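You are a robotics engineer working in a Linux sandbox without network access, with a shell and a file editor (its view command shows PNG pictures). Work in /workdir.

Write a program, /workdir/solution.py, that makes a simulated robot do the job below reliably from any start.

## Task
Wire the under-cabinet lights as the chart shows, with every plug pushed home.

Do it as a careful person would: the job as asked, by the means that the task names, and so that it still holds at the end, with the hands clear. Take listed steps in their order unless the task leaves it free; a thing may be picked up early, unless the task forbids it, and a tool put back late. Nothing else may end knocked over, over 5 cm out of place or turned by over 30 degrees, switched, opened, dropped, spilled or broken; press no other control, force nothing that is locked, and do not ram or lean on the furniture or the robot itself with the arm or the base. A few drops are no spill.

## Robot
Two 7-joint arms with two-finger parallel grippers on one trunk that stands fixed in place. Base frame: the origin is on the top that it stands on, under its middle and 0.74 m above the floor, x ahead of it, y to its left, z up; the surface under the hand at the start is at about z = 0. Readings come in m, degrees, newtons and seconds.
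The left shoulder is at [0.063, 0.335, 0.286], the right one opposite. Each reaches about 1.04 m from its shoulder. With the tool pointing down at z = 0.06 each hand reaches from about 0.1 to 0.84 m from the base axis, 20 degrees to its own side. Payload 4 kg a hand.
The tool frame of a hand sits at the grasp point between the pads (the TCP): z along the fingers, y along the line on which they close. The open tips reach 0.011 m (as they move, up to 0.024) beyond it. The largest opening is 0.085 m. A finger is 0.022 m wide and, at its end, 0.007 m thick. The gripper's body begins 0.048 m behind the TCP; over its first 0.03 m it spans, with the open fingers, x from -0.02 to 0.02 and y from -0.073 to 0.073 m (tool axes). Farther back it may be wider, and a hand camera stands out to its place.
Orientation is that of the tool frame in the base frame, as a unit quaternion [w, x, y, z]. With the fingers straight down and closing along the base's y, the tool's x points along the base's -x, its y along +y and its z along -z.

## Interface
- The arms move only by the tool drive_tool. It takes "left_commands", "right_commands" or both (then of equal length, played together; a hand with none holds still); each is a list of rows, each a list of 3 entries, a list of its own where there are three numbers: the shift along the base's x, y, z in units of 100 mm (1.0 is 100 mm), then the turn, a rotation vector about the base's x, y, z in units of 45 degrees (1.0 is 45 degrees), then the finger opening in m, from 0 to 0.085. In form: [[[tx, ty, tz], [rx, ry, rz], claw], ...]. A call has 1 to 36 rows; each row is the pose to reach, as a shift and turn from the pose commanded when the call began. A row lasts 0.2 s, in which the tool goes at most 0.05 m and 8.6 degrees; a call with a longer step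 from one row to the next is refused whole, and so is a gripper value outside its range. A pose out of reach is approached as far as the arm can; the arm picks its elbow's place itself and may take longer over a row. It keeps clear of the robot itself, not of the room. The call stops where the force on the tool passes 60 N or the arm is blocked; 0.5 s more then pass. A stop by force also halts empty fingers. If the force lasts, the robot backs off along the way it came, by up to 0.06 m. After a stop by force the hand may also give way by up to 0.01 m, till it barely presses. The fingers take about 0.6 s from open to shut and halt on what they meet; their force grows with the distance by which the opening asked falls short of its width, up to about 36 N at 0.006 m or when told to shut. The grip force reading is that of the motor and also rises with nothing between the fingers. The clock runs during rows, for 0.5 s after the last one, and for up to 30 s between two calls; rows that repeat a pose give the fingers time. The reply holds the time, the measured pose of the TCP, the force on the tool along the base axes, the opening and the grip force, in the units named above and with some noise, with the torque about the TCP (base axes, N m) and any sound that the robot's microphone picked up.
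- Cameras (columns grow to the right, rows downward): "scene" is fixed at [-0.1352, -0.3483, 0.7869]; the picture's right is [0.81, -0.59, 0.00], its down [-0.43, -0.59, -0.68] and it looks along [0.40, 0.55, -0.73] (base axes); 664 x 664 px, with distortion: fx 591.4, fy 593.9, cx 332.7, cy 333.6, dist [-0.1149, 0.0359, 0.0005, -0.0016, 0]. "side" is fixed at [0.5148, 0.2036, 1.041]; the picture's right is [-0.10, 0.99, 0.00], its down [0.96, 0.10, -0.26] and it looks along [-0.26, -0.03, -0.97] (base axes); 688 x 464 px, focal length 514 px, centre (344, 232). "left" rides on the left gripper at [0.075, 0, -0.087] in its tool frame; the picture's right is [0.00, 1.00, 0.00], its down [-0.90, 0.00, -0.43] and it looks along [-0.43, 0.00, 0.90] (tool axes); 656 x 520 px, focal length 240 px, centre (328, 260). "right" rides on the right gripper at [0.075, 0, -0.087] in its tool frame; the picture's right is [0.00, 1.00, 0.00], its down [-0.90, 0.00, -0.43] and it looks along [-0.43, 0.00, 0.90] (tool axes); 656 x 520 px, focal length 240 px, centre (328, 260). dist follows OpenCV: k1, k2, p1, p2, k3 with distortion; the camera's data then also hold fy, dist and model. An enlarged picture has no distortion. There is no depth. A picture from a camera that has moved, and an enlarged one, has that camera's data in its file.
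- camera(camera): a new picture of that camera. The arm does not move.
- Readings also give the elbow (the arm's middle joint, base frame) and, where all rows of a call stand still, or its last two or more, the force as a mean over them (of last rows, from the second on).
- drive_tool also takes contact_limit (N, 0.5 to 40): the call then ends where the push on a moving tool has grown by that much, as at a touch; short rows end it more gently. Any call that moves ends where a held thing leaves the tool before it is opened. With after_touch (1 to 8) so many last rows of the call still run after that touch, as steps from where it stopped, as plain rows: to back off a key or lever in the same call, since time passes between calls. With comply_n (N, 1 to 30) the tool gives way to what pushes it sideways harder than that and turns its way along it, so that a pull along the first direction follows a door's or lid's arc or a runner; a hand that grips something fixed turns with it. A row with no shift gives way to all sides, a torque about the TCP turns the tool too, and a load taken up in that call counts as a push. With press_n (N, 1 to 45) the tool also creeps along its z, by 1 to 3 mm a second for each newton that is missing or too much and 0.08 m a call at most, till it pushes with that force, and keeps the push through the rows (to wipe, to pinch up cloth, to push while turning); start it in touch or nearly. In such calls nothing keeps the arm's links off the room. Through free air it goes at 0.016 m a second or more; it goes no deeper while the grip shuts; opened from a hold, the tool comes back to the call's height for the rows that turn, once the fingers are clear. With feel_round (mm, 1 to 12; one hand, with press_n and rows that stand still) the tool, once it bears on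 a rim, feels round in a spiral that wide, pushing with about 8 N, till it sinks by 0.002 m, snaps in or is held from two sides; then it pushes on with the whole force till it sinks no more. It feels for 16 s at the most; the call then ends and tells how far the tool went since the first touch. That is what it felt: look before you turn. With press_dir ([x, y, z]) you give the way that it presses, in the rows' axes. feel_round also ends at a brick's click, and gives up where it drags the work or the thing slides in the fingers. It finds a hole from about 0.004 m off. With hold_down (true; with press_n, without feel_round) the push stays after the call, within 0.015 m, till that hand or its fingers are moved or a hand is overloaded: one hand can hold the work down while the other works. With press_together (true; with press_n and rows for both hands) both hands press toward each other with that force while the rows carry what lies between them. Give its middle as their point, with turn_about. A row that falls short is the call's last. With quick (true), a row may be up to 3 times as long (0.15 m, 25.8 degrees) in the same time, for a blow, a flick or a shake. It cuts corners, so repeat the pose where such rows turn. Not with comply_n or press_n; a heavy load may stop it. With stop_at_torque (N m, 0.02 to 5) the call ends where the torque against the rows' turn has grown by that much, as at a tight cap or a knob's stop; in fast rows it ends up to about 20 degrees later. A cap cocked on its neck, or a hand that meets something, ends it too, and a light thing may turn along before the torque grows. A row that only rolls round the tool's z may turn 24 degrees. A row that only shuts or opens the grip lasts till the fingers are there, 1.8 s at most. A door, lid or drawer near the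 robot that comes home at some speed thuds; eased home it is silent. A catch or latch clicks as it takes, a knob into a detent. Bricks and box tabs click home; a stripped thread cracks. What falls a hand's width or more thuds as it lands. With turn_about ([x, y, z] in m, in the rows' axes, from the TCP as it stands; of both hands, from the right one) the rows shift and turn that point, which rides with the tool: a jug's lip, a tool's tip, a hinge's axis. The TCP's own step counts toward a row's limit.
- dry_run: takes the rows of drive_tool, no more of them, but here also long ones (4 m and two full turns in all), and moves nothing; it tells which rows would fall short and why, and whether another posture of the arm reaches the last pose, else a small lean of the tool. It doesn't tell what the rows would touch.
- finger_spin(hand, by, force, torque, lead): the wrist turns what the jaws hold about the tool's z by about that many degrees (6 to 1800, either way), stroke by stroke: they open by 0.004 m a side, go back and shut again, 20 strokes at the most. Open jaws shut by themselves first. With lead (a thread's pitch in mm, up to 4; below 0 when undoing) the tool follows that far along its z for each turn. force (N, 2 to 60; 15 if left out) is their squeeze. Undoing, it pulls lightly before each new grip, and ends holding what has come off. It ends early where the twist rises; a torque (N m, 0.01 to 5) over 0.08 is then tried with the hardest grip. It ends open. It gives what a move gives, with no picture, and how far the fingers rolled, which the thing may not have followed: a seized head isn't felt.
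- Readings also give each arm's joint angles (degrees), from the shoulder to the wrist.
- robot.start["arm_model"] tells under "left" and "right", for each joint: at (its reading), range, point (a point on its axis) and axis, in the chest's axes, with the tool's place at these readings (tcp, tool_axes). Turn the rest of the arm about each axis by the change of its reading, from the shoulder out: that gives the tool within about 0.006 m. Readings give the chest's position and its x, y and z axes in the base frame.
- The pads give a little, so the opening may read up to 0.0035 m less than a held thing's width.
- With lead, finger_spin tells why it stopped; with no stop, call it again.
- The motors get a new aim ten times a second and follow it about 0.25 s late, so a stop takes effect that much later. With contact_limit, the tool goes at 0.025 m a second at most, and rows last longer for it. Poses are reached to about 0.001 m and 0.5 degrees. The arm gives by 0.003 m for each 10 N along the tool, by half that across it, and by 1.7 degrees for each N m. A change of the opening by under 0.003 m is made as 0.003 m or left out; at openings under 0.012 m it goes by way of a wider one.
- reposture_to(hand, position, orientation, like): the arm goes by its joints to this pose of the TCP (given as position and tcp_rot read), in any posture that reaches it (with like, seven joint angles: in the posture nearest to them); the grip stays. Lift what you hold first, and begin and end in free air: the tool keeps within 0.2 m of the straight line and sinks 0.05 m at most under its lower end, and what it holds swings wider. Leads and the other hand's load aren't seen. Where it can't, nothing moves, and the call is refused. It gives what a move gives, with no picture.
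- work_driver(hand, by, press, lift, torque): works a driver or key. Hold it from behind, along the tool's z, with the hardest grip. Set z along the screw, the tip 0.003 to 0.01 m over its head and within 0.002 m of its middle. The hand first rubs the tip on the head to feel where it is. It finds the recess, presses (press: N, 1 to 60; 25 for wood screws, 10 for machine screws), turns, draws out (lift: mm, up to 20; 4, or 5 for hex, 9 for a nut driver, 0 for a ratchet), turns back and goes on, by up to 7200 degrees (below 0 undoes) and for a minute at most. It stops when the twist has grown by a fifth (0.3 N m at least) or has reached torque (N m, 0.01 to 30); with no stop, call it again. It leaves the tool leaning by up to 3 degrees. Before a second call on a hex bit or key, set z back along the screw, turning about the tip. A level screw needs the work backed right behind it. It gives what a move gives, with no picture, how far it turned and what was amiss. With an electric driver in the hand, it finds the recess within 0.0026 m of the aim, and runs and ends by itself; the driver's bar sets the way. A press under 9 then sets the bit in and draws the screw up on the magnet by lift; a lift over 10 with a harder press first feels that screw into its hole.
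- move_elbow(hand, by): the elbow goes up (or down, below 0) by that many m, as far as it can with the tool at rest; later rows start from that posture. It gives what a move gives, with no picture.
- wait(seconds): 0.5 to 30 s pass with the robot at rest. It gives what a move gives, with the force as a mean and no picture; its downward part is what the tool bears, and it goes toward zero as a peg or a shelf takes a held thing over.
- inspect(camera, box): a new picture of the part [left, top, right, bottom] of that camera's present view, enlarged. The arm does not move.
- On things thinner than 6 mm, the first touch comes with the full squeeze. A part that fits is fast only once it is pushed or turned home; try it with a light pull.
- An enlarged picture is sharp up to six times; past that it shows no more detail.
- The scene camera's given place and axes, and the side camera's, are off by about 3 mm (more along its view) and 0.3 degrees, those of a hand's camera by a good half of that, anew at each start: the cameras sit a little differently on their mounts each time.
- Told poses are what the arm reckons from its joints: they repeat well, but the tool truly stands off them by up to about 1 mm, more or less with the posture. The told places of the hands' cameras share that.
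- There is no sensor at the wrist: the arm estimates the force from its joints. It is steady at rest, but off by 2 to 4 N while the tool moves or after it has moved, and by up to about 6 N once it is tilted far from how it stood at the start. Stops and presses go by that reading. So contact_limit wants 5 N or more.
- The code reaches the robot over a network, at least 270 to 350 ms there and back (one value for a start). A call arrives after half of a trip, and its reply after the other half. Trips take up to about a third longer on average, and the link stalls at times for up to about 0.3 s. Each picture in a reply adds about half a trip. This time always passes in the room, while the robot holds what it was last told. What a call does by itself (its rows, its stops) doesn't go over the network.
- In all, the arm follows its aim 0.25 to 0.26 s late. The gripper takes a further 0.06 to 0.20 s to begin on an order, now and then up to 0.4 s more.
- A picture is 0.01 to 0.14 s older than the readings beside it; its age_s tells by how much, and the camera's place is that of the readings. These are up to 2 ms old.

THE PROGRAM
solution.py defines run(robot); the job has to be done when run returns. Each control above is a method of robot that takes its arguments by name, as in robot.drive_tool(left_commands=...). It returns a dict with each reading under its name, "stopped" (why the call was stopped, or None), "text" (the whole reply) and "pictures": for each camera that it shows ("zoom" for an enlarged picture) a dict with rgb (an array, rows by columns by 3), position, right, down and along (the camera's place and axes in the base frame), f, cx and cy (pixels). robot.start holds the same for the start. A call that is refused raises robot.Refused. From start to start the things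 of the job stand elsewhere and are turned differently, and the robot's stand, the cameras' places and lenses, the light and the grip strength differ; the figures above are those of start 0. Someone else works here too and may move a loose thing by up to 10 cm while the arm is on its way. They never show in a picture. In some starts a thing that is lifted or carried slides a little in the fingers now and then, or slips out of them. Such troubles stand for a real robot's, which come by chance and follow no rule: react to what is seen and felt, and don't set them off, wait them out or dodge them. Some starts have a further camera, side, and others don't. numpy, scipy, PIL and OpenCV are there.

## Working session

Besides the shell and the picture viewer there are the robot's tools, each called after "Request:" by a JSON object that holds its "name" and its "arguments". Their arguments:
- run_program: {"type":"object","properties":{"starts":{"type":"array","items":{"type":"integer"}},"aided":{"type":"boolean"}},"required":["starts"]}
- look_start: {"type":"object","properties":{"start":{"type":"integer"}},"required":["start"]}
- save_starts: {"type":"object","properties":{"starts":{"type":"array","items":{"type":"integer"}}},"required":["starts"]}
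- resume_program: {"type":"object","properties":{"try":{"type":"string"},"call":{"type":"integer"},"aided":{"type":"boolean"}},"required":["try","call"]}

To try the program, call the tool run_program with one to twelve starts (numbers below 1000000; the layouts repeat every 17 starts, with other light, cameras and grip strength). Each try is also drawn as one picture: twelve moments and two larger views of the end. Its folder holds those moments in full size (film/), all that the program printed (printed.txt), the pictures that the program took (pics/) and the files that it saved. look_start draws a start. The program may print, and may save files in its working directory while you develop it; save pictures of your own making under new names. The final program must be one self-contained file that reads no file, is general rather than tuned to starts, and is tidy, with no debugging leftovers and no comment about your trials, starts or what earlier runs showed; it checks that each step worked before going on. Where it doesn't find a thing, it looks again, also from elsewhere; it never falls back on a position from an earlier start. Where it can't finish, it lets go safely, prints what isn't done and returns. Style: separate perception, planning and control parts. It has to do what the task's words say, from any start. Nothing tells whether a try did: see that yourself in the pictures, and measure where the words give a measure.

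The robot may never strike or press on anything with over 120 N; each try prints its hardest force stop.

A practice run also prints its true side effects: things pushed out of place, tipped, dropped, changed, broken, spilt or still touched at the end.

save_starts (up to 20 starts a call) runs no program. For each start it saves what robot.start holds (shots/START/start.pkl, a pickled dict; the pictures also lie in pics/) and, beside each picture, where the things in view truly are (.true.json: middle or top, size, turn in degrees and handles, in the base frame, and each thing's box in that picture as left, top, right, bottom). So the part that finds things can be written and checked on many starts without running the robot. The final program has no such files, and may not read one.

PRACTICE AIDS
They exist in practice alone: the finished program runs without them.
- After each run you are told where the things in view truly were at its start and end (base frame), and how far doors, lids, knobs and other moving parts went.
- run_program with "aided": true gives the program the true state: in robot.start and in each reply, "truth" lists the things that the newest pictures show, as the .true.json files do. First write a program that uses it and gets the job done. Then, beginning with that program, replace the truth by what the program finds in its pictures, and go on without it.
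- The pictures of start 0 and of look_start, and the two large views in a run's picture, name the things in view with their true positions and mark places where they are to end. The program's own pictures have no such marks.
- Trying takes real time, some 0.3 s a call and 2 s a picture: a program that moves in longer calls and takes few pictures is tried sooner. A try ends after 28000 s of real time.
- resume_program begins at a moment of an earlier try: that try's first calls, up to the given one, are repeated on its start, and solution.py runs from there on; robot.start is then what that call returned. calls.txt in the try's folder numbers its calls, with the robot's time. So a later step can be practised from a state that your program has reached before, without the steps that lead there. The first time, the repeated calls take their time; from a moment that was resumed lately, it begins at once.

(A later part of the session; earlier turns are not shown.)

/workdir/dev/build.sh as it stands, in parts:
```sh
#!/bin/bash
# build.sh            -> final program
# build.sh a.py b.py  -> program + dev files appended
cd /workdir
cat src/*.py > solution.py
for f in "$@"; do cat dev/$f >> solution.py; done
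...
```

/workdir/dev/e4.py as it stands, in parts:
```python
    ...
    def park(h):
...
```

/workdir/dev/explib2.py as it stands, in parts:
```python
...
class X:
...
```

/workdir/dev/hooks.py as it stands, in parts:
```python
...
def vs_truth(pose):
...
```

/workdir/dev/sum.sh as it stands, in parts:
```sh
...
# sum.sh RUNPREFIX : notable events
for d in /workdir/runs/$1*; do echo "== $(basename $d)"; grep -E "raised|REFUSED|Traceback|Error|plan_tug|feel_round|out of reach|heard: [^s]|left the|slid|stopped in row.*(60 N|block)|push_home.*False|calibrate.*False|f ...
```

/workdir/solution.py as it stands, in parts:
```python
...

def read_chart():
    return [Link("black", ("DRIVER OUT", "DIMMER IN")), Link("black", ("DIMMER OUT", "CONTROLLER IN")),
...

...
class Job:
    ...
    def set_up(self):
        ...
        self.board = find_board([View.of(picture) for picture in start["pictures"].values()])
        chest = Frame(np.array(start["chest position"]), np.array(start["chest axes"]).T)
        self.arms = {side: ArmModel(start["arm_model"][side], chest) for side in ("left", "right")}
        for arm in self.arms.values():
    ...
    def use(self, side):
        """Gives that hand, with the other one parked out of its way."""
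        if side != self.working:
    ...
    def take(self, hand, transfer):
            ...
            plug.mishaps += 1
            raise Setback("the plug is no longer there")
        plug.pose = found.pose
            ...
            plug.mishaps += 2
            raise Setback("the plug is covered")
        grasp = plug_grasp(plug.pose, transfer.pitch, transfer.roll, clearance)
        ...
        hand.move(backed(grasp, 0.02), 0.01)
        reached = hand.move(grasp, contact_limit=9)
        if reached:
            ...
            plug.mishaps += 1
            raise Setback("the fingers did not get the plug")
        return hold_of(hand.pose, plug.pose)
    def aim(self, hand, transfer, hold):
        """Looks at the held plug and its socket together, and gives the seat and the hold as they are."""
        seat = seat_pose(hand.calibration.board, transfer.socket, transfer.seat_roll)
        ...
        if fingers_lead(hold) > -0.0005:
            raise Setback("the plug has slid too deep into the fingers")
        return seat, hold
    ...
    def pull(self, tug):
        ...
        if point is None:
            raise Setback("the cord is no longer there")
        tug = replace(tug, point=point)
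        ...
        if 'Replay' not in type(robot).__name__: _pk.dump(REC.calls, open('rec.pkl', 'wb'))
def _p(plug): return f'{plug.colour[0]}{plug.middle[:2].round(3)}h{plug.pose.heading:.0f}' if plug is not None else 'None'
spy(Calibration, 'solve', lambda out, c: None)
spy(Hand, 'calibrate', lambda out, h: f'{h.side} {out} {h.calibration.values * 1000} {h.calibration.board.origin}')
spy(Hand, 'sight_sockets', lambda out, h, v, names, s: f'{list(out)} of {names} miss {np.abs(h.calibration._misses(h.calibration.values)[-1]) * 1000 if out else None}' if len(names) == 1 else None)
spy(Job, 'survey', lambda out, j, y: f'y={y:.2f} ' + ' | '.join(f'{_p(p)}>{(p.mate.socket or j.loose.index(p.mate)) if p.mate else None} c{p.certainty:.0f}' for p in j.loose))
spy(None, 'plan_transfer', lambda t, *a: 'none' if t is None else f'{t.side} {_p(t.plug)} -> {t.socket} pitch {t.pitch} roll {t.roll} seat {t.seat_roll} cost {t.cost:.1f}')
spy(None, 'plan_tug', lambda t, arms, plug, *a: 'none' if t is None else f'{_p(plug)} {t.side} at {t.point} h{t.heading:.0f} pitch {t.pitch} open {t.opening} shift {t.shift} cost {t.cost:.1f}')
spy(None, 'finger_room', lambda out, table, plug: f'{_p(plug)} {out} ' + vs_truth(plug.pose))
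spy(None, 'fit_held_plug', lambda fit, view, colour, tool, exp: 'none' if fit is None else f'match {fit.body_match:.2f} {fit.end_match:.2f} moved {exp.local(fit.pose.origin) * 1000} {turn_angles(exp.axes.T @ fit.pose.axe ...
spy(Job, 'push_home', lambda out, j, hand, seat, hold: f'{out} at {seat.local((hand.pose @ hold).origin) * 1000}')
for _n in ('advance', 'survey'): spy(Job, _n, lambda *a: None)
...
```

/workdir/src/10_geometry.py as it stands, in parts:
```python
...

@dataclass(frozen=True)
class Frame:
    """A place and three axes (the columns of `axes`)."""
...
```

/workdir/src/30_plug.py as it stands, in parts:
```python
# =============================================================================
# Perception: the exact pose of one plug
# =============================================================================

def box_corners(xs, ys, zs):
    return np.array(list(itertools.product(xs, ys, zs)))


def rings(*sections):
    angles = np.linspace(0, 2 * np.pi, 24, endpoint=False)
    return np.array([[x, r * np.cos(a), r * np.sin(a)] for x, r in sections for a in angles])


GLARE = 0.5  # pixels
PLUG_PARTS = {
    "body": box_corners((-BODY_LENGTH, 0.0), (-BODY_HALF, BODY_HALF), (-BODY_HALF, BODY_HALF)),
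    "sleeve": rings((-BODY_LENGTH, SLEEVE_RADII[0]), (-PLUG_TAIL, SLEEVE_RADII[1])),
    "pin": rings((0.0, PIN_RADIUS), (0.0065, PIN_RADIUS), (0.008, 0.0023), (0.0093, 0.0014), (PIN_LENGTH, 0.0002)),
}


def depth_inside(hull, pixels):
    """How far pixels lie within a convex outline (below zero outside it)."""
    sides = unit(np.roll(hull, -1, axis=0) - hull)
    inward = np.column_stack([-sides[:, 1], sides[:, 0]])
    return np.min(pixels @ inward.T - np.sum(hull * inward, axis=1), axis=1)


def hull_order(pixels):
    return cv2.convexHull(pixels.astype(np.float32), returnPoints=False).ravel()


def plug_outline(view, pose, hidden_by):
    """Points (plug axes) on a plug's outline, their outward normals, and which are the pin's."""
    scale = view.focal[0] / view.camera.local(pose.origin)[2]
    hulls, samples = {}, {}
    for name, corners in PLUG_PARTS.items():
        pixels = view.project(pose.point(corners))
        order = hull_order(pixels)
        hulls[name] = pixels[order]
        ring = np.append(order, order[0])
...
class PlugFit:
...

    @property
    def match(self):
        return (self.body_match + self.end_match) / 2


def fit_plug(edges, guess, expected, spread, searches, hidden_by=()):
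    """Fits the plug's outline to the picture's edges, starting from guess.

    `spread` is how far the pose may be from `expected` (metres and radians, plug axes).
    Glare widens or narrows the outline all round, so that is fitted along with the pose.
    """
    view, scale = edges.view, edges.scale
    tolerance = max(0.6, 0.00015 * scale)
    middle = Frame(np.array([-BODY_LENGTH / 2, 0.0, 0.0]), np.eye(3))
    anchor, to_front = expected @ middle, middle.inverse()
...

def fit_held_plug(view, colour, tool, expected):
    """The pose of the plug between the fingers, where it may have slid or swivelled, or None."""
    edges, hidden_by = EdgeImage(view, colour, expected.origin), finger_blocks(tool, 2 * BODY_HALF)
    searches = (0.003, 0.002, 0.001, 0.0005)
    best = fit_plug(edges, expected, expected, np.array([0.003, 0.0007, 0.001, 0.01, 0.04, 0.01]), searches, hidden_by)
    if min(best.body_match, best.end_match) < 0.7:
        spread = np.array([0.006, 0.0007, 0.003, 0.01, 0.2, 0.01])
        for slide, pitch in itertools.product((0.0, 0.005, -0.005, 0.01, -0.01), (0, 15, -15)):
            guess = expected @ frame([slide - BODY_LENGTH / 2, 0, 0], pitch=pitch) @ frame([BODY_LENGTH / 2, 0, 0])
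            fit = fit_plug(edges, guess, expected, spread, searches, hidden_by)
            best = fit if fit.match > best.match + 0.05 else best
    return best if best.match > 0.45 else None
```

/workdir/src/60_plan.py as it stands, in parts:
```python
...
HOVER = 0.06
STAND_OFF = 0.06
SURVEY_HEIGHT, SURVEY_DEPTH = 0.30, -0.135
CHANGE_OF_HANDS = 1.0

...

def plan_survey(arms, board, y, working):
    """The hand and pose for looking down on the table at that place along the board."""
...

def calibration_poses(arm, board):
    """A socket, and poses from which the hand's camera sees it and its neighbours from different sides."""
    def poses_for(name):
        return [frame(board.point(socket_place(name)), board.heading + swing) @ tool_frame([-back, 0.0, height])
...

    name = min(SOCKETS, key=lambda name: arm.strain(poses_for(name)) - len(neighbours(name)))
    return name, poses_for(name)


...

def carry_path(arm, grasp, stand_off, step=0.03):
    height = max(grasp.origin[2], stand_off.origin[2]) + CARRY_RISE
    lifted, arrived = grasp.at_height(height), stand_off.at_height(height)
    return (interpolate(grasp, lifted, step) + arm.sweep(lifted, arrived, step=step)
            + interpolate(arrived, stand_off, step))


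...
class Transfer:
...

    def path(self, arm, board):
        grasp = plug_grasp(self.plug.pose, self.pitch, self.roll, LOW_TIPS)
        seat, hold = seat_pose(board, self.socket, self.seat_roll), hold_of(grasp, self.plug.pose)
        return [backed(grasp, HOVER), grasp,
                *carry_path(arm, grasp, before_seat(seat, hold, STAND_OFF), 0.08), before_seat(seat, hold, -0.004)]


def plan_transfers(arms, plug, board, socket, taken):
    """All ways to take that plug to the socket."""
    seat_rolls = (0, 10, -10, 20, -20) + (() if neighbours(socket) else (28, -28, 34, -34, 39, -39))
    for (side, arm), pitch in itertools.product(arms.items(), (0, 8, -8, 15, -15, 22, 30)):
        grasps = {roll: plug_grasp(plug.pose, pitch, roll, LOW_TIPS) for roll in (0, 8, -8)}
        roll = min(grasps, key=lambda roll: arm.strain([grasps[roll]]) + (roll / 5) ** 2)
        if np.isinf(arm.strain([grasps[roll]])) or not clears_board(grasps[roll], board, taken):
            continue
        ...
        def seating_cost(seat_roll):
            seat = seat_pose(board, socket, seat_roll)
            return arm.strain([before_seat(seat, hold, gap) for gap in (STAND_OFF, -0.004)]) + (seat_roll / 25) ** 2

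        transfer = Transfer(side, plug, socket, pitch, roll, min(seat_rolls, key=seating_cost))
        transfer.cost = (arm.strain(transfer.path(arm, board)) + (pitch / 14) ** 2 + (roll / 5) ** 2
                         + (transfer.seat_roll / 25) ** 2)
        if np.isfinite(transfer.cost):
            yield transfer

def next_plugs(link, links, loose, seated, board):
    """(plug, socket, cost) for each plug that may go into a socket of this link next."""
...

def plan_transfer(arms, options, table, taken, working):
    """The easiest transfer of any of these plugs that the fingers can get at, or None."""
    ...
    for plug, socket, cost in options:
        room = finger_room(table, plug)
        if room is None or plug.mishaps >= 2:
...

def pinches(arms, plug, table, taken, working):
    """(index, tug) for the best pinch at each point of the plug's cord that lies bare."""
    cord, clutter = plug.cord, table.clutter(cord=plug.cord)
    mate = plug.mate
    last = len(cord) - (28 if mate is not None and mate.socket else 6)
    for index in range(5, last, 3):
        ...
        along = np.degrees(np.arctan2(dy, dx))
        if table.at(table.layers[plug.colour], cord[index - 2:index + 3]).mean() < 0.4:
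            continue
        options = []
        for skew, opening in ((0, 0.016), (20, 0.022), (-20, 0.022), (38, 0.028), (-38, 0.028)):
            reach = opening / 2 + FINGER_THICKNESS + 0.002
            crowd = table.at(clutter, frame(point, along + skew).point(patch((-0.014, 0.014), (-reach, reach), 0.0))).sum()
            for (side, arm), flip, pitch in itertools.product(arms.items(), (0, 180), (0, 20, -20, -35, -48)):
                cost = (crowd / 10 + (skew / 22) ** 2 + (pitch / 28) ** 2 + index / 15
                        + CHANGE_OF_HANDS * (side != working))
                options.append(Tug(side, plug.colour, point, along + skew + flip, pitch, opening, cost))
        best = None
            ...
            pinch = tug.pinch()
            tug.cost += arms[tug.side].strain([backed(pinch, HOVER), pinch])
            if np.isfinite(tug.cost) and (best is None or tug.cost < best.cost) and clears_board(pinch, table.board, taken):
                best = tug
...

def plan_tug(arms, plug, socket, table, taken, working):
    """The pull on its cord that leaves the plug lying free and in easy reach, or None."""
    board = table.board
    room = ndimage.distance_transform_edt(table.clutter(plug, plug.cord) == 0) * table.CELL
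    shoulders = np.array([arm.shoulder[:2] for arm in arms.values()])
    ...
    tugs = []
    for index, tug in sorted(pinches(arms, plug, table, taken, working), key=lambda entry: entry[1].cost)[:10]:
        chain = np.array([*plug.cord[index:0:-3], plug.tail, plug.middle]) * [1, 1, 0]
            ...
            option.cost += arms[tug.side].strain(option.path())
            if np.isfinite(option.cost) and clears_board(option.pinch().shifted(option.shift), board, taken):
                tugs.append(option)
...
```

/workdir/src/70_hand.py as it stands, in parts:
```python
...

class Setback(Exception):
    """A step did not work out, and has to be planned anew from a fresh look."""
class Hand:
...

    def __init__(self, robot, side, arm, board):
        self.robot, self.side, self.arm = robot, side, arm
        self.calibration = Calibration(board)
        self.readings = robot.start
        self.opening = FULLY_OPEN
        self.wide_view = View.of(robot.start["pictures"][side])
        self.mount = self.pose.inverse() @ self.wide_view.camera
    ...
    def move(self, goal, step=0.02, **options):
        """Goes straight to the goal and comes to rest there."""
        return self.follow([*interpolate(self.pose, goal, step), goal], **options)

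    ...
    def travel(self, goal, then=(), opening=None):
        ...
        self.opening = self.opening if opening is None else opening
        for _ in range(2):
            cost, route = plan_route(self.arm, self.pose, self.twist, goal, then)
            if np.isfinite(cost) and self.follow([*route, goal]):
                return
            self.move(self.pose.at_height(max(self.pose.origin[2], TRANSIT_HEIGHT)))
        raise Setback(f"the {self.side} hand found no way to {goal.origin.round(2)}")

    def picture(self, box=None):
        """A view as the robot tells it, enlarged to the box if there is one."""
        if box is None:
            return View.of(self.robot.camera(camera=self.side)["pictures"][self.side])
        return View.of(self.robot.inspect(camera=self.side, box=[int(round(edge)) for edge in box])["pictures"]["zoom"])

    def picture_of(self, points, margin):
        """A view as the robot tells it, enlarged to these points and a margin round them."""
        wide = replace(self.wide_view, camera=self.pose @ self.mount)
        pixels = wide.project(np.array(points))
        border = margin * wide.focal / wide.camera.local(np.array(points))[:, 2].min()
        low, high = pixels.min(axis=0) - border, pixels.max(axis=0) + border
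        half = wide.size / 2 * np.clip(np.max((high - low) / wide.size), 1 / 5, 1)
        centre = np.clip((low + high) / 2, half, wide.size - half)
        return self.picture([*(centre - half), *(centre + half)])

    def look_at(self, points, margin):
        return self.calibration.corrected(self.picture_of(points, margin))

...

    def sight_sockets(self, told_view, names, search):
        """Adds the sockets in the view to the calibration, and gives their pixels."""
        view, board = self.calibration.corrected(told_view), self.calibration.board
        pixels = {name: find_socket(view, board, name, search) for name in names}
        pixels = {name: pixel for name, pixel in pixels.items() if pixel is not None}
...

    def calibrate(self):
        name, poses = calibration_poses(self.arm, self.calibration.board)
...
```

```bash
cd /workdir; python3 - <<'E'
p='src/60_plan.py'; s=open(p).read()

# --- looks
a=s.index('def plan_survey'); b=s.index('def calibration_poses')
s=s[:a]+'''def rest_pose(arm, start):
    """An easy pose near the start, from which a way to most places is open."""
    toward = unit((start.origin - arm.shoulder) * [1, 1, 0])
    place = arm.board.local(arm.shoulder + 0.45 * toward)
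    return tool_frame(arm.board.point([min(place[0], -0.05), place[1], 0.2]), tool_angles(start)[0])


def plan_look(arms, working, board, place, pitch, leeway):
    """The hand and pose for a picture from that place (board axes), or from about `leeway` to its side."""
    options = []
    for (side, arm), share, roll in itertools.product(arms.items(), np.linspace(-3, 3, 19), (0, 22, -22)):
        if roll * share <= 0:
            pose = board @ tool_frame(place + np.array([0.0, share * leeway, 0.0]), 0.0, roll, pitch)
            cost = 2 * arm.strain([pose]) + share ** 2 + (roll / 22) ** 2
            options.append((cost + CHANGE_OF_HANDS * (side != working), side, pose))
    return min(options, key=lambda option: option[0])[1:]


def socket_groups(names):
    """These sockets, in groups that one picture can show."""
    groups = []
    for name in sorted(names, key=SOCKETS.get):
        if not groups or SOCKETS[name] - SOCKETS[groups[-1][0]] > 0.13:
            groups.append([])
        groups[-1].append(name)
    return groups


'''+s[b:]
s=s.replace('''STAND_OFF = 0.06
SURVEY_HEIGHT, SURVEY_DEPTH = 0.30, -0.135
''','')
s=s.replace('''def calibration_poses(arm, board):
    """A socket, and poses from which the hand's camera sees it and its neighbours from different sides."""
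''','''def calibration_poses(arm, board):
    """Sockets, the easiest first, with poses from which a hand's camera sees them from different sides."""
''')
s=s.replace('''    name = min(SOCKETS, key=lambda name: arm.strain(poses_for(name)) - len(neighbours(name)))
    return name, poses_for(name)
''','''    names = sorted(SOCKETS, key=lambda name: arm.strain(poses_for(name)) - len(neighbours(name)))
    return [(name, poses_for(name)) for name in names]
''')

# --- transfers
s=s.replace('''def carry_path(arm, grasp, stand_off, step=0.03):
    height = max(grasp.origin[2], stand_off.origin[2]) + CARRY_RISE
    lifted, arrived = grasp.at_height(height), stand_off.at_height(height)
    return (interpolate(grasp, lifted, step) + arm.sweep(lifted, arrived, step=step)
            + interpolate(arrived, stand_off, step))
''','''def carry_path(arm, start, end, step=0.03):
    height = max(start.origin[2], end.origin[2]) + CARRY_RISE
    lifted, arrived = start.at_height(height), end.at_height(height)
    return interpolate(start, lifted, step) + arm.sweep(lifted, arrived, step=step) + interpolate(arrived, end, step)


def stand_off(pitch, seat_roll):
    """How far before its socket a held plug shows against the table rather than the board."""
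    return 0.06 + 0.0011 * max(pitch, 0) + 0.0004 * abs(seat_roll)


@dataclass
class Situation:
    """What a step is planned from: `taken` are the filled sockets, `pinched` the spots already tried."""
    arms: dict
    working: str
    table: TableMap
    taken: list
    pinched: list
''')
s=s.replace('''    def path(self, arm, board):
        grasp = plug_grasp(self.plug.pose, self.pitch, self.roll, LOW_TIPS)
        seat, hold = seat_pose(board, self.socket, self.seat_roll), hold_of(grasp, self.plug.pose)
        return [backed(grasp, HOVER), grasp,
                *carry_path(arm, grasp, before_seat(seat, hold, STAND_OFF), 0.08), before_seat(seat, hold, -0.004)]


def plan_transfers(arms, plug, board, socket, taken):
    """All ways to take that plug to the socket."""
''','''    def grasp(self, clearance=LOW_TIPS):
        return plug_grasp(self.plug.pose, self.pitch, self.roll, clearance)

    def seat(self, board):
        return seat_pose(board, self.socket, self.seat_roll)

    def offer(self, board, hold):
        return before_seat(self.seat(board), hold, stand_off(self.pitch, self.seat_roll))

    def path(self, arm, board):
        grasp = self.grasp()
        hold = hold_of(grasp, self.plug.pose)
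        return [backed(grasp, HOVER), grasp, *carry_path(arm, grasp, self.offer(board, hold), 0.08),
                before_seat(self.seat(board), hold, -0.004)]


def transfers(now, plug, socket):
    """All ways to take that plug to the socket."""
    board = now.table.board
''')
s=s.replace('''    for (side, arm), pitch in itertools.product(arms.items(), (0, 8, -8, 15, -15, 22, 30)):''','''    for (side, arm), pitch in itertools.product(now.arms.items(), (0, 8, -8, 15, -15, 22, 30)):''')
s=s.replace("not clears_board(grasps[roll], board, taken)","not clears_board(grasps[roll], board, now.taken)")
s=s.replace('''            seat = seat_pose(board, socket, seat_roll)
            return arm.strain([before_seat(seat, hold, gap) for gap in (STAND_OFF, -0.004)]) + (seat_roll / 25) ** 2
''','''            seat, gaps = seat_pose(board, socket, seat_roll), (stand_off(pitch, seat_roll), -0.004)
            return arm.strain([before_seat(seat, hold, gap) for gap in gaps]) + (seat_roll / 25) ** 2
''')
s=s.replace('''                         + (transfer.seat_roll / 25) ** 2)
''','''                         + (transfer.seat_roll / 25) ** 2 + CHANGE_OF_HANDS * (side != now.working))
''')
a=s.index('def next_plugs'); b=s.index('def plan_transfer(')
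s=s[:a]+s[b:]
a=s.index('def plan_transfer('); b=s.index('# ====',a)
s=s[:a]+'''def plan_transfer(now, options):
    """The easiest transfer of any of these plugs that the fingers can get at, or None."""
    ways = []
    for plug, socket, cost in options:
        room = finger_room(now.table, plug)
        if room is not None and plug.mishaps < 2:
            ways += [replace(way, cost=way.cost + cost + (room > LOW_TIPS) + 3 * plug.mishaps)
                     for way in transfers(now, plug, socket)]
    return min(ways, key=lambda way: way.cost, default=None)


'''+s[b:]

# --- tugs
s=s.replace('def pinches(arms, plug, table, taken, working):','def pinches(now, plug):')
s=s.replace('''    cord, clutter = plug.cord, table.clutter(cord=plug.cord)
    mate = plug.mate
''','''    table, cord, mate = now.table, plug.cord, plug.mate
    clutter = table.clutter(cord=cord)
''')
s=s.replace('''        if table.at(table.layers[plug.colour], cord[index - 2:index + 3]).mean() < 0.4:
            continue
''','''        if table.at(table.layers[plug.colour], cord[index - 2:index + 3]).mean() < 0.4:
            continue
        if any(np.linalg.norm(point - spot) < 0.018 for spot in now.pinched):
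            continue
''')
s=s.replace("itertools.product(arms.items(), (0, 180), (0, 20, -20, -35, -48))","itertools.product(now.arms.items(), (0, 180), (0, 20, -20, -35, -48))")
s=s.replace("                        + CHANGE_OF_HANDS * (side != working))\n                options.append(Tug","                        + CHANGE_OF_HANDS * (side != now.working))\n                options.append(Tug")
s=s.replace("tug.cost += arms[tug.side].strain([backed(pinch, HOVER), pinch])","tug.cost += now.arms[tug.side].strain([backed(pinch, HOVER), pinch])")
s=s.replace("clears_board(pinch, table.board, taken)","clears_board(pinch, table.board, now.taken)")
s=s.replace("def plan_tug(arms, plug, socket, table, taken, working):","def plan_tug(now, plug, socket):")
s=s.replace("    board = table.board\n    room = ndimage","    arms, table, board = now.arms, now.table, now.table.board\n    room = ndimage")
s=s.replace("sorted(pinches(arms, plug, table, taken, working),","sorted(pinches(now, plug),")
s=s.replace("shifted(option.shift), board, taken)","shifted(option.shift), board, now.taken)")
s=s.rstrip()+'''


# =============================================================================
# Planning: the next step
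# =============================================================================

def hidden_mate(plug):
    """A stand-in for the plug that must be at the far end of this one's cord. It can only be pulled at."""
    dx, dy, _ = plug.cord[-1] - plug.cord[-3]
    pose = frame(plug.cord[-1], np.degrees(np.arctan2(dy, dx))) @ frame([PLUG_TAIL, 0.0, 0.0])
    return Plug(plug.colour, pose, mate=plug, cord=plug.cord[::-1], mishaps=2)


def next_plugs(link, links, loose, seated, board, bold):
    """(plug, socket, cost) for each plug that may go into a socket of this link next.

    With `bold`, a lead will do of which only one plug shows.
    """
    def place_of(*plugs):
        return np.mean([board.local(plug.middle)[1] for plug in plugs])

    empty = [end for end in link.ends if end not in seated]
    if len(empty) == 1:
        first = next(seated[end] for end in link.ends if end in seated)
        if first.mate in loose:
            return [(first.mate, empty[0], 0.0)]
        return [(hidden_mate(first), empty[0], 0.0)] if bold else []
    own = [plug for plug in loose if plug.colour == link.colour]
    leads = [(plug, plug.mate) for plug in own if plug.mate in loose and place_of(plug) > place_of(plug.mate)]
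    if not leads:
        return [(plug, end, abs(place_of(plug) - SOCKETS[end]) / 0.1)
                for plug in own for end in empty if bold and plug.mate is None]
    rank = sum(other.colour == link.colour and other.place > link.place and not set(other.ends) & set(seated)
               for other in links)
    lead = sorted(leads, key=lambda lead: -place_of(*lead))[min(rank, len(leads) - 1)]
    options = []
    for plug, socket in zip(lead, sorted(link.ends, key=lambda end: -SOCKETS[end])):
        span = np.linalg.norm(board.point(socket_place(socket)) - plug.mate.middle)
        options.append((plug, socket, (max(span - 0.2, 0) / 0.1) ** 2 + (max(0.14 - span, 0) / 0.05) ** 2))
    return options


def plan_step(now, options, certainty):
    """A transfer where one is open, else a tug, else None.

    A plug goes in as a lead's second only if it is that certain to belong to the first.
    """
    sure = [(plug, socket, cost) for plug, socket, cost in options
            if plug.mate is None or not plug.mate.socket or plug.certainty >= certainty]
    transfer = plan_transfer(now, sure)
    if transfer is not None:
        return transfer
    tugs = [plan_tug(now, plug, socket) for plug, socket, _ in options]
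    return min(filter(None, tugs), key=lambda tug: tug.cost, default=None)


'''
open(p,'w').write(s)

p='src/30_plug.py'; s=open(p).read()
a=s.index('def fit_held_plug')
s=s[:a]+'''def fit_held_plug(view, colour, tool, expected):
    """The pose of the plug between the fingers, where it may have slid or swivelled, or None."""
    edges, hidden_by = EdgeImage(view, colour, expected.origin), finger_blocks(tool, 2 * BODY_HALF)
    searches = (0.003, 0.002, 0.001, 0.0005)
    best = fit_plug(edges, expected, expected, np.array([0.003, 0.0007, 0.001, 0.01, 0.04, 0.01]), searches, hidden_by)
    if min(best.body_match, best.end_match) < 0.7:
        spread = np.array([0.006, 0.0007, 0.003, 0.01, 0.2, 0.01])
        for slide, pitch in itertools.product((0.0, 0.005, -0.005, 0.01, -0.01), (0, 15, -15)):
            guess = expected @ frame([slide - BODY_LENGTH / 2, 0, 0], pitch=pitch) @ frame([BODY_LENGTH / 2, 0, 0])
            fit = fit_plug(edges, guess, expected, spread, searches, hidden_by)
            best = fit if fit.match > max(best.match + 0.05, 0.68) else best
    return best.pose if best.match > 0.55 else None


'''
open(p,'w').write(s)

p='src/70_hand.py'; s=open(p).read()
s=s.replace('''    def __init__(self, robot, side, arm, board):
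        self.robot, self.side, self.arm = robot, side, arm
        self.calibration = Calibration(board)
        self.readings = robot.start
        self.opening = FULLY_OPEN
''','''    def __init__(self, robot, side, arm):
        self.robot, self.side, self.arm = robot, side, arm
        self.calibration = None
        self.readings = robot.start
        self.opening = FULLY_OPEN
        self.first_pose = self.pose
''')
s=s.replace('''    @property
    def heard_snap''','''    @property
    def holds_plug(self):
        return self.opening == 0 and abs(self.width - 2 * BODY_HALF + 0.0005) < 0.0022

    @property
    def holds_cord(self):
        return self.opening == 0 and 0.0007 < self.width < 0.0045

    @property
    def board(self):
        return self.calibration.board

    @property
    def heard_snap''')
s=s.replace('''        for _ in range(2):
            cost, route = plan_route(self.arm, self.pose, self.twist, goal, then)
            if np.isfinite(cost) and self.follow([*route, goal]):
                return
            self.move(self.pose.at_height(max(self.pose.origin[2], TRANSIT_HEIGHT)))
        raise Setback(f"the {self.side} hand found no way to {goal.origin.round(2)}")
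''','''        for _ in range(2):
            cost, route = plan_route(self.arm, self.pose, self.twist, goal, then)
            if np.isfinite(cost) and self.follow([*route, goal]):
                return
            self.follow(self.arm.route(self.pose, rest_pose(self.arm, self.pose)))
        raise Setback(f"the {self.side} hand found no way to {goal.origin.round(2)}")

    def grip_at(self, pose):
        """Comes down round a plug with the fingers a little open, shuts them, and tells whether it has it."""
        self.opening = PLUG_OPENING
        if self.move(backed(pose, 0.02), 0.01) and self.move(pose, contact_limit=9):
            self.set_opening(0.0)
        return self.holds_plug

    def carry(self, path, **options):
        """Takes the held plug through these poses."""
        if not self.follow(path, **options) or not self.holds_plug:
            raise Setback("the plug did not arrive")

    def let_go(self):
        if self.opening < PLUG_OPENING:
            self.set_opening(PLUG_OPENING)
        if self.pose.origin[2] < TRANSIT_HEIGHT - 0.005:
            self.move(backed(self.pose, 0.045), 0.015)
''')
s=s.replace("view, board = self.calibration.corrected(told_view), self.calibration.board\n        pixels = {name: find_socket(view, board, name, search)","view = self.calibration.corrected(told_view)\n        pixels = {name: find_socket(view, self.board, name, search)")
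a=s.index('    def calibrate')
s=s[:a]+'''    def calibrate(self, board):
        """Sights sockets from several sides, and tells whether they are where the board should have them."""
        self.calibration = Calibration(board)
        for name, poses in calibration_poses(self.arm, board)[:2]:
            names = [name, *neighbours(name)]
            self.travel(poses[0], poses[1:], FULLY_OPEN)
            for pose in poses:
                self.move(pose, 0.04)
                places = self.board.point([socket_place(name) for name in names])
                self.sight_sockets(self.picture_of(places, 0.016), names, 0.012)
            if self.calibration.solve() >= 4:
                return True
        return False


'''
open(p,'w').write(s)
E
cat > src/80_job.py <<'E'
# =============================================================================
# Control: plugging in and pulling
# =============================================================================

def look_closely(hand, point, reach):
    return TableMap([hand.look_at([point], reach)], hand.board, (), hand.board.local(point), (0.06, 0.06))


def take(hand, transfer, seated):
    """Grips the transfer's plug after a close look at it, and gives its pose in the tool's axes."""
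    plug, path = transfer.plug, transfer.path(hand.arm, hand.board)
    hand.travel(path[0], path[1:], FULLY_OPEN)
    table = look_closely(hand, plug.middle, 0.045)
    found = next((other for other in find_loose_plugs(table, plug.colour, seated) if other.lies_like(plug)), None)
    if found is None:
        raise Setback("the plug is no longer there")
    plug.pose = found.pose
    clearance = finger_room(table, plug)
    if clearance is None:
        plug.mishaps += 1
        raise Setback("the plug is covered")
    if not hand.grip_at(transfer.grasp(clearance)):
        raise Setback("the fingers did not get the plug")
    return hold_of(hand.pose, plug.pose)


def aim(hand, transfer, hold):
    """Looks at the held plug and its socket together, and gives the seat and the hold as they are."""
    expected = hand.pose @ hold
    told = hand.picture_of([transfer.seat(hand.board).origin, expected.point([-PLUG_TAIL, 0, 0])], 0.012)
    pixel = hand.sight_sockets(told, [transfer.socket], 0.005).get(transfer.socket)
    view, seat = hand.calibration.corrected(told), transfer.seat(hand.board)
    if pixel is not None:
        seat = Frame(nearest_on_ray(view, pixel, seat.origin), seat.axes)
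    hold = hand.pose.inverse() @ (fit_held_plug(view, transfer.plug.colour, hand.pose, expected) or expected)
    if fingers_lead(hold) > -0.0005:
        raise Setback("the plug has slid too deep into the fingers")
    return seat, hold


def enter(hand, seat, hold):
    """Pushes lightly, feeling round if need be, and tells whether the pin is in the socket."""
    def gap():
        return -seat.local((hand.pose @ hold).origin)[0]

    way = seat.axes[:, 0]
    hand.follow([hand.pose.shifted(way * (gap() + 0.001))], contact_limit=7)
    if not hand.heard_snap and hand.holds_plug:
        hand.stay(10, press_n=LIGHT_PUSH, press_dir=way.tolist())
    if gap() > PIN_LENGTH - 0.002 and not hand.heard_snap and hand.holds_plug:
        hand.stay(3, press_n=LIGHT_PUSH, press_dir=way.tolist(), feel_round=4)
    return hand.heard_snap or gap() < PIN_LENGTH - 0.002


def push_home(hand, seat):
    """Pushes harder and harder till the plug snaps, lets go of it, and tells whether it did."""
    for force in FIRM_PUSHES:
        if not hand.heard_snap and hand.holds_plug:
            hand.stay(10, press_n=force, press_dir=seat.axes[:, 0].tolist())
    snapped = hand.heard_snap
    hand.ease_off(seat.axes[:, 0])
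    hand.let_go()
    return snapped


def plug_in(hand, transfer, hold):
    """Carries the held plug to its socket and pushes it in. Tells whether it snapped home there."""
    grasp, mate = hand.pose, transfer.plug.mate
    guard = {"contact_limit": CORD_PULL} if mate is not None and mate.socket else {}
    try:
        offer = transfer.offer(hand.board, hold)
        hand.carry([*carry_path(hand.arm, grasp, offer), offer], **guard)
        for _ in range(3):
            seat, hold = aim(hand, transfer, hold)
            for gap in (PIN_LENGTH + 0.004, PIN_LENGTH + 0.003):
                hand.carry(approach(hand.pose, before_seat(seat, hold, gap)))
            if enter(hand, seat, hold):
                return push_home(hand, seat)
            hand.ease_off(seat.axes[:, 0])
            hand.carry(approach(hand.pose, transfer.offer(hand.board, hold)))
        raise Setback("the pin did not find the socket")
    except Setback:
        if hand.holds_plug:
            hand.follow(carry_path(hand.arm, hand.pose, grasp.shifted(0.003 * UP)), contact_limit=CORD_PULL)
        raise


def push_again(hand, transfer):
    """Takes a plug that sticks halfway in its socket anew, and tells whether it snaps home now."""
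    seat, hold = transfer.seat(hand.board), hold_of(transfer.grasp(), transfer.plug.pose)
    grip = before_seat(seat, hold, PIN_LENGTH / 2)
    hand.travel(backed(grip, HOVER), [grip], PLUG_OPENING)
    if not hand.grip_at(grip):
        raise Setback("the plug is not in its socket")
    return push_home(hand, seat)


def pull(hand, tug):
    """Pinches a cord after a close look at it, drags it, and lays it down."""
    path = tug.path()
    hand.travel(path[0], path[1:], FULLY_OPEN)
    point = find_cord(look_closely(hand, tug.point, 0.04), tug.colour, tug.point, tug.heading)
    if point is None:
        raise Setback("the cord is no longer there")
    tug = replace(tug, point=point)
    hand.opening = tug.opening
    if hand.move(backed(tug.pinch(), 0.015), 0.012) and hand.move(tug.pinch(0.005), 0.01):
        hand.follow([hand.pose.shifted(-0.009 * UP)], contact_limit=6)
        hand.move(hand.pose.shifted(0.001 * UP))
        hand.set_opening(0.0)
    if not hand.holds_cord:
        raise Setback("the fingers did not get the cord")
    lifted = hand.pose.shifted(0.016 * UP)
    there = lifted.shifted(tug.shift)
    hand.follow([lifted, there, there.shifted(-0.011 * UP)], contact_limit=CORD_PULL)
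    hand.let_go()


# =============================================================================
# Control: the job
# =============================================================================

class Job:
    ROUNDS, STEPS_A_PLUG = 3, 10
    LOOKS_ROUND = ((0.0, 0.0, 0.0), (-0.1, 0.0, 0.12), (-0.05, -0.15, 0.12), (-0.05, 0.1, 0.12))
    LOOKS_ASIDE = (0.0, -0.16, 0.16, -0.36, 0.36)

    def __init__(self, robot):
        self.robot = robot
        chest = Frame(np.array(robot.start["chest position"]), np.array(robot.start["chest axes"]).T)
        self.arms = {side: ArmModel(robot.start["arm_model"][side], chest) for side in ("left", "right")}
        self.hands = {side: Hand(robot, side, arm) for side, arm in self.arms.items()}
        self.pillars = [(chest.origin[:2], 0.11)] + [(arm.foot, 0.07) for arm in self.arms.values()]
        self.board, self.working = None, None
        self.links, self.loose, self.seated, self.unconfirmed = [], [], {}, set()

    def do(self):
        if self.find_board() and self.read_chart():
            for _ in range(self.ROUNDS):
                for link in self.links:
                    while not self.is_wired(link) and self.seat_a_plug(link):
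                        continue
                self.attempt(self.inspect_sockets, list(self.seated))
                if all(map(self.is_wired, self.links)):
                    return

    def is_wired(self, link):
        return all(end in self.seated for end in link.ends)

    def attempt(self, action, *arguments):
        """The result of an action, or None, with the hands free again, where it met a setback."""
        try:
            return action(*arguments)
        except (Setback, self.robot.Refused):
            for hand in self.hands.values():
                hand.let_go()
            return None

    def use(self, side):
        """Gives that hand, with the other one parked out of its way."""
        if side != self.working:
            for hand in self.hands.values():
                if hand.side != side:
                    hand.park()
            self.working = side
        return self.hands[side]

    def look_from(self, place, pitch, leeway):
        """Brings a hand's camera to about that place (board axes), and gives the hand."""
        side, pose = plan_look(self.arms, self.working, self.board, place, pitch, leeway)
        hand = self.use(side)
        hand.travel(pose, opening=FULLY_OPEN)
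        return hand

    def find_board(self):
        """Finds the board and calibrates both hands on it, with new pictures from elsewhere if need be."""
        views = [View.of(picture) for picture in self.robot.start["pictures"].values()]
        for shift in self.LOOKS_ROUND:
            if any(shift):
                for hand in self.hands.values():
                    hand.follow(hand.arm.route(hand.pose, hand.first_pose.shifted(shift)))
                views = [hand.picture() for hand in self.hands.values()]
                views.append(View.of(self.robot.camera(camera="scene")["pictures"]["scene"]))
            board = find_board(views)
            if board is not None and self.attempt(self.settle_on, board):
                return True
        return False

    def settle_on(self, board):
        self.board, self.working = board, None
        for arm in self.arms.values():
            arm.board = board
        for arm, other in itertools.permutations(self.arms.values()):
            arm.other_hand = park_place(other)
        return all(self.use(side).calibrate(board) for side in self.hands)

    def read_chart(self):
        for y, height in ((0.0, 0.28), (0.08, 0.24), (-0.08, 0.24), (0.2, 0.32), (-0.2, 0.32)):
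            self.links = self.attempt(self.look_at_chart, y, height) or []
            if self.links:
                return True
        return False

    def look_at_chart(self, y, height):
        hand = self.look_from([0.03, y, height], 44, 0.05)
        corners = chart_face(hand.board).point(box_corners((-y - 0.27, -y + 0.27), (-0.16, 0.0), (0.0,)))
        return read_chart(hand.look_at(corners, 0.0), hand.board)

    def seat_a_plug(self, link):
        """Gets one more of the link's plugs into its socket, and tells whether it did."""
        filled, idle, pinched = len(self.seated), 0, []
        for count in range(self.STEPS_A_PLUG):
            table = self.attempt(self.survey, link.place + self.LOOKS_ASIDE[idle % len(self.LOOKS_ASIDE)])
            step = None
            if table is not None:
                options = next_plugs(link, self.links, self.loose, self.seated, table.board, bold=idle >= 2)
                now = Situation(self.arms, self.working, table, list(self.seated), pinched)
                step = plan_step(now, options, certainty=18 - 3 * count)
            idle = idle + 1 if step is None else 0
            if isinstance(step, Tug):
                pinched.append(step.point)
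                self.attempt(lambda: pull(self.use(step.side), step))
            elif isinstance(step, Transfer):
                step.plug.mishaps += 1
                self.attempt(self.connect, step)
            if len(self.seated) > filled:
                return True
        return False

    def survey(self, y):
        """Looks down on the table at that place along the board, and finds the leads there."""
        hand = self.look_from([-0.135, y, 0.30], 0, 0.12)
        table = TableMap(hand.look_down(), hand.board, self.pillars)
        seated, before, self.loose = list(self.seated.values()), self.loose, []
        for colour in COLOURS:
            expected = sum(link.colour == colour and end not in self.seated for link in self.links for end in link.ends)
            if expected:
                self.loose += find_leads(table, colour, before, seated, expected)
        return table

    def connect(self, transfer):
        hand, plug, socket = self.use(transfer.side), transfer.plug, transfer.socket
        hold = take(hand, transfer, self.seated.values())
        home = self.attempt(plug_in, hand, transfer, hold)
        for _ in range(2):
            if not home:
                if self.inspect_sockets([socket]):
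                    raise Setback("the socket is still empty")
                home = push_again(self.use(transfer.side), transfer)
        if not home:
            self.unconfirmed.add(socket)
        plug.socket, plug.pose = socket, seat_pose(hand.board, socket)
        self.seated[socket] = plug
        self.loose.remove(plug)

    def inspect_sockets(self, names):
        """Gives those of these sockets that are seen to be empty, and counts them as empty from now on."""
        empty = []
        for group in socket_groups(names):
            places = [socket_place(name) for name in group]
            hand = self.look_from([-0.03, np.mean(places, axis=0)[1], 0.11], 30, 0.04)
            view = hand.look_at(hand.board.point(places), 0.012)
            empty += [name for name in group if find_socket(view, hand.board, name, 0.004) is not None]
        for name in empty:
            self.unconfirmed.discard(name)
            if name in self.seated:
                self.seated.pop(name).socket = None
        return empty

    def finish(self):
        """Takes the hands clear, and prints what isn't done."""
        for hand in self.hands.values():
            hand.let_go()
        if self.working is not None:
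            self.attempt(self.hands[self.working].park)
        if not self.links:
            print("Not done: nothing is wired, since the board was not found or the chart could not be read.")
        for link in self.links:
            if not self.is_wired(link):
                print(f"Not done: the {link}.")
        for socket in sorted(self.unconfirmed):
            print(f"Not certain: the plug in {socket} was not heard to snap home.")


def run(robot):
    job = Job(robot)
    try:
        job.do()
    finally:
        job.finish()
E
python3 - <<'E'
p='/workdir/src/70_hand.py'; s=open(p).read()
s=s.replace('''    def grip_at(''','''    def park(self):
        self.travel(park_pose(self.arm, self.pose, self.twist), opening=FULLY_OPEN)

    def grip_at(''')
s=s.replace("return self.follow([*interpolate(self.pose, goal, step), goal], **options)","return self.follow(approach(self.pose, goal, step), **options)")
s=s.replace('''class Setback''','''LIGHT_PUSH, FIRM_PUSHES, CORD_PULL = 14, (24, 34, 45, 45), 12  # newtons


class Setback''')
open(p,'w').write(s)
p='/workdir/src/10_geometry.py'; s=open(p).read()
s=s.replace('''@dataclass(frozen=True)
class View''','''def approach(start, end, step=0.02):
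    """Tool poses that lead straight to the end and rest there."""
    return [*interpolate(start, end, step), end]


@dataclass(frozen=True)
class View''')
open(p,'w').write(s)
E
cat > dev/spies.py <<'E'
def _p(plug): return f'{plug.colour[0]}{plug.middle[:2].round(3)}h{plug.pose.heading:.0f}' if plug is not None else 'None'
spy(Hand, 'calibrate', lambda out, h, b: f'{h.side} {out} {h.calibration.values * 1000} {h.calibration.board.origin}')
spy(Hand, 'sight_sockets', lambda out, h, v, names, s: f'{list(out)} of {names} miss {np.abs(h.calibration._misses(h.calibration.values)[-1]) * 1000 if out else None}' if len(names) == 1 else None)
spy(Job, 'survey', lambda out, j, y: f'y={y:.2f} ' + ' | '.join(f'{_p(p)}>{(p.mate.socket or j.loose.index(p.mate)) if p.mate else None} c{p.certainty:.0f}' for p in j.loose))
spy(None, 'plan_transfer', lambda t, *a: 'none' if t is None else f'{t.side} {_p(t.plug)} -> {t.socket} pitch {t.pitch} roll {t.roll} seat {t.seat_roll} cost {t.cost:.1f} sure {t.plug.certainty:.0f}')
spy(None, 'plan_tug', lambda t, now, plug, *a: 'none' if t is None else f'{_p(plug)} {t.side} at {t.point} h{t.heading:.0f} pitch {t.pitch} open {t.opening} shift {t.shift} cost {t.cost:.1f}')
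spy(None, 'plan_step', lambda t, now, options, certainty: f'NOTE no step; {len(options)} options' if t is None else None)
spy(None, 'hidden_mate', lambda t, plug: f'NOTE phantom {_p(t)}')
spy(None, 'finger_room', lambda out, table, plug: f'{_p(plug)} {out} ' + vs_truth(plug.pose))
_fits = []
spy(None, 'fit_plug', lambda out, *a: _fits.append(out))
def _held(pose, view, colour, tool, exp):
    if pose is None: return 'none'
    fit = next(f for f in _fits[::-1] if f.pose is pose); del _fits[:]
    moved, turned = exp.local(pose.origin) * 1000, turn_angles(exp.axes.T @ pose.axes).round(1)
    return f'match {fit.body_match:.2f} {fit.end_match:.2f} moved {moved} {turned} ' + vs_truth(pose) + (' NOTE slid' if np.abs(moved).max() > 2 or np.abs(turned).max() > 4 else '')
spy(None, 'fit_held_plug', _held)
spy(None, 'enter', lambda out, hand, seat, hold: f'{out} at {seat.local((hand.pose @ hold).origin) * 1000}')
spy(None, 'push_home', lambda out, hand, seat: f'{out}')
spy(None, 'read_chart', lambda out, *a: 'NOTE unread' if out is None else str([l.ends for l in out]))
spy(Job, 'inspect_sockets', lambda out, j, names: f'empty {out} of {len(names)}' + (' NOTE' if out or len(names) < 10 else ''))
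for _n in ('take', 'plug_in', 'push_again', 'pull'): spy(None, _n, lambda *a: None)
spy(Hand, 'travel', lambda *a, **k: None)
spy(None, 'rest_pose', lambda out, *a: 'NOTE rest')
E
sed -i 's/|^NOTE"/|NOTE|enter.*False"/' dev/sum.sh
dev/build.sh hooks.py spies.py; python3 -m pyflakes solution.py 2>&1 | head
```

```text
1915 solution.py
python3.13: No module named pyflakes
```

```bash
cd /workdir; sed -i 's/self\.find_board()/self.locate_board()/; s/def find_board(self)/def locate_board(self)/; s/self\.read_chart()/self.study_chart()/; s/def read_chart(self)/def study_chart(self)/' src/80_job.py
cat > dev/lint.py <<'E'
"""names that are used but never defined, and top-level things never used"""
import ast,builtins,symtable,sys,re
src=open('/workdir/solution.py').read(); tab=symtable.symtable(src,'s','exec'); top={s.get_name() for s in tab.get_symbols() if s.is_assigned() or s.is_imported() or s.is_namespace()}
def walk(t):
    for s in t.get_symbols():
        if s.is_global() and s.is_referenced() and s.get_name() not in top and not hasattr(builtins,s.get_name()): print('undefined',s.get_name(),'in',t.get_name())
        if t.get_type()=='function' and s.is_local() and not s.is_referenced() and s.get_name() not in('_','self','.0') and not any(s.get_name() in [x.get_name() for x in c.get_symbols()] for c in t.get_children()): print('unused local',s.get_name(),'in',t.get_name())
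    for c in t.get_children(): walk(c)
walk(tab)
names=top|{n.name for n in ast.walk(ast.parse(src)) if isinstance(n,ast.FunctionDef)}
for n in sorted(names):
    if len(re.findall(r'\b'+n+r'\b',src))<2 and not n.startswith('__'): print('never used',n)
print('long lines',[i+1 for i,l in enumerate(src.split('\n')) if len(l)>120])
E
dev/build.sh; python3 dev/lint.py; dev/build.sh hooks.py spies.py
```

```text
1828 solution.py
unused local angles in rings
unused local shades in __init__
unused local tool in finger_blocks
unused local width in finger_blocks
unused local xs in finger_blocks
unused local zs in finger_blocks
unused local x in plug_patterns
unused local y in plug_patterns
unused local cost in pair_off
unused local best in pair_off
unused local layer in area
unused local xs in area
unused local ys in area
unused local z in area
unused local rated in plan_route
unused local name in poses_for
unused local socket in neighbours
unused local seat in seating_cost
unused local cost in plan_transfer
unused local arm in pinches
unused local certainty in plan_step
unused local base in _drive
unused local search in sight_sockets
unused local view in sight_sockets
unused local view in inspect_sockets
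long lines [411, 730, 813, 874, 877, 890, 897, 1078, 1249, 1260, 1295]
1915 solution.py
```

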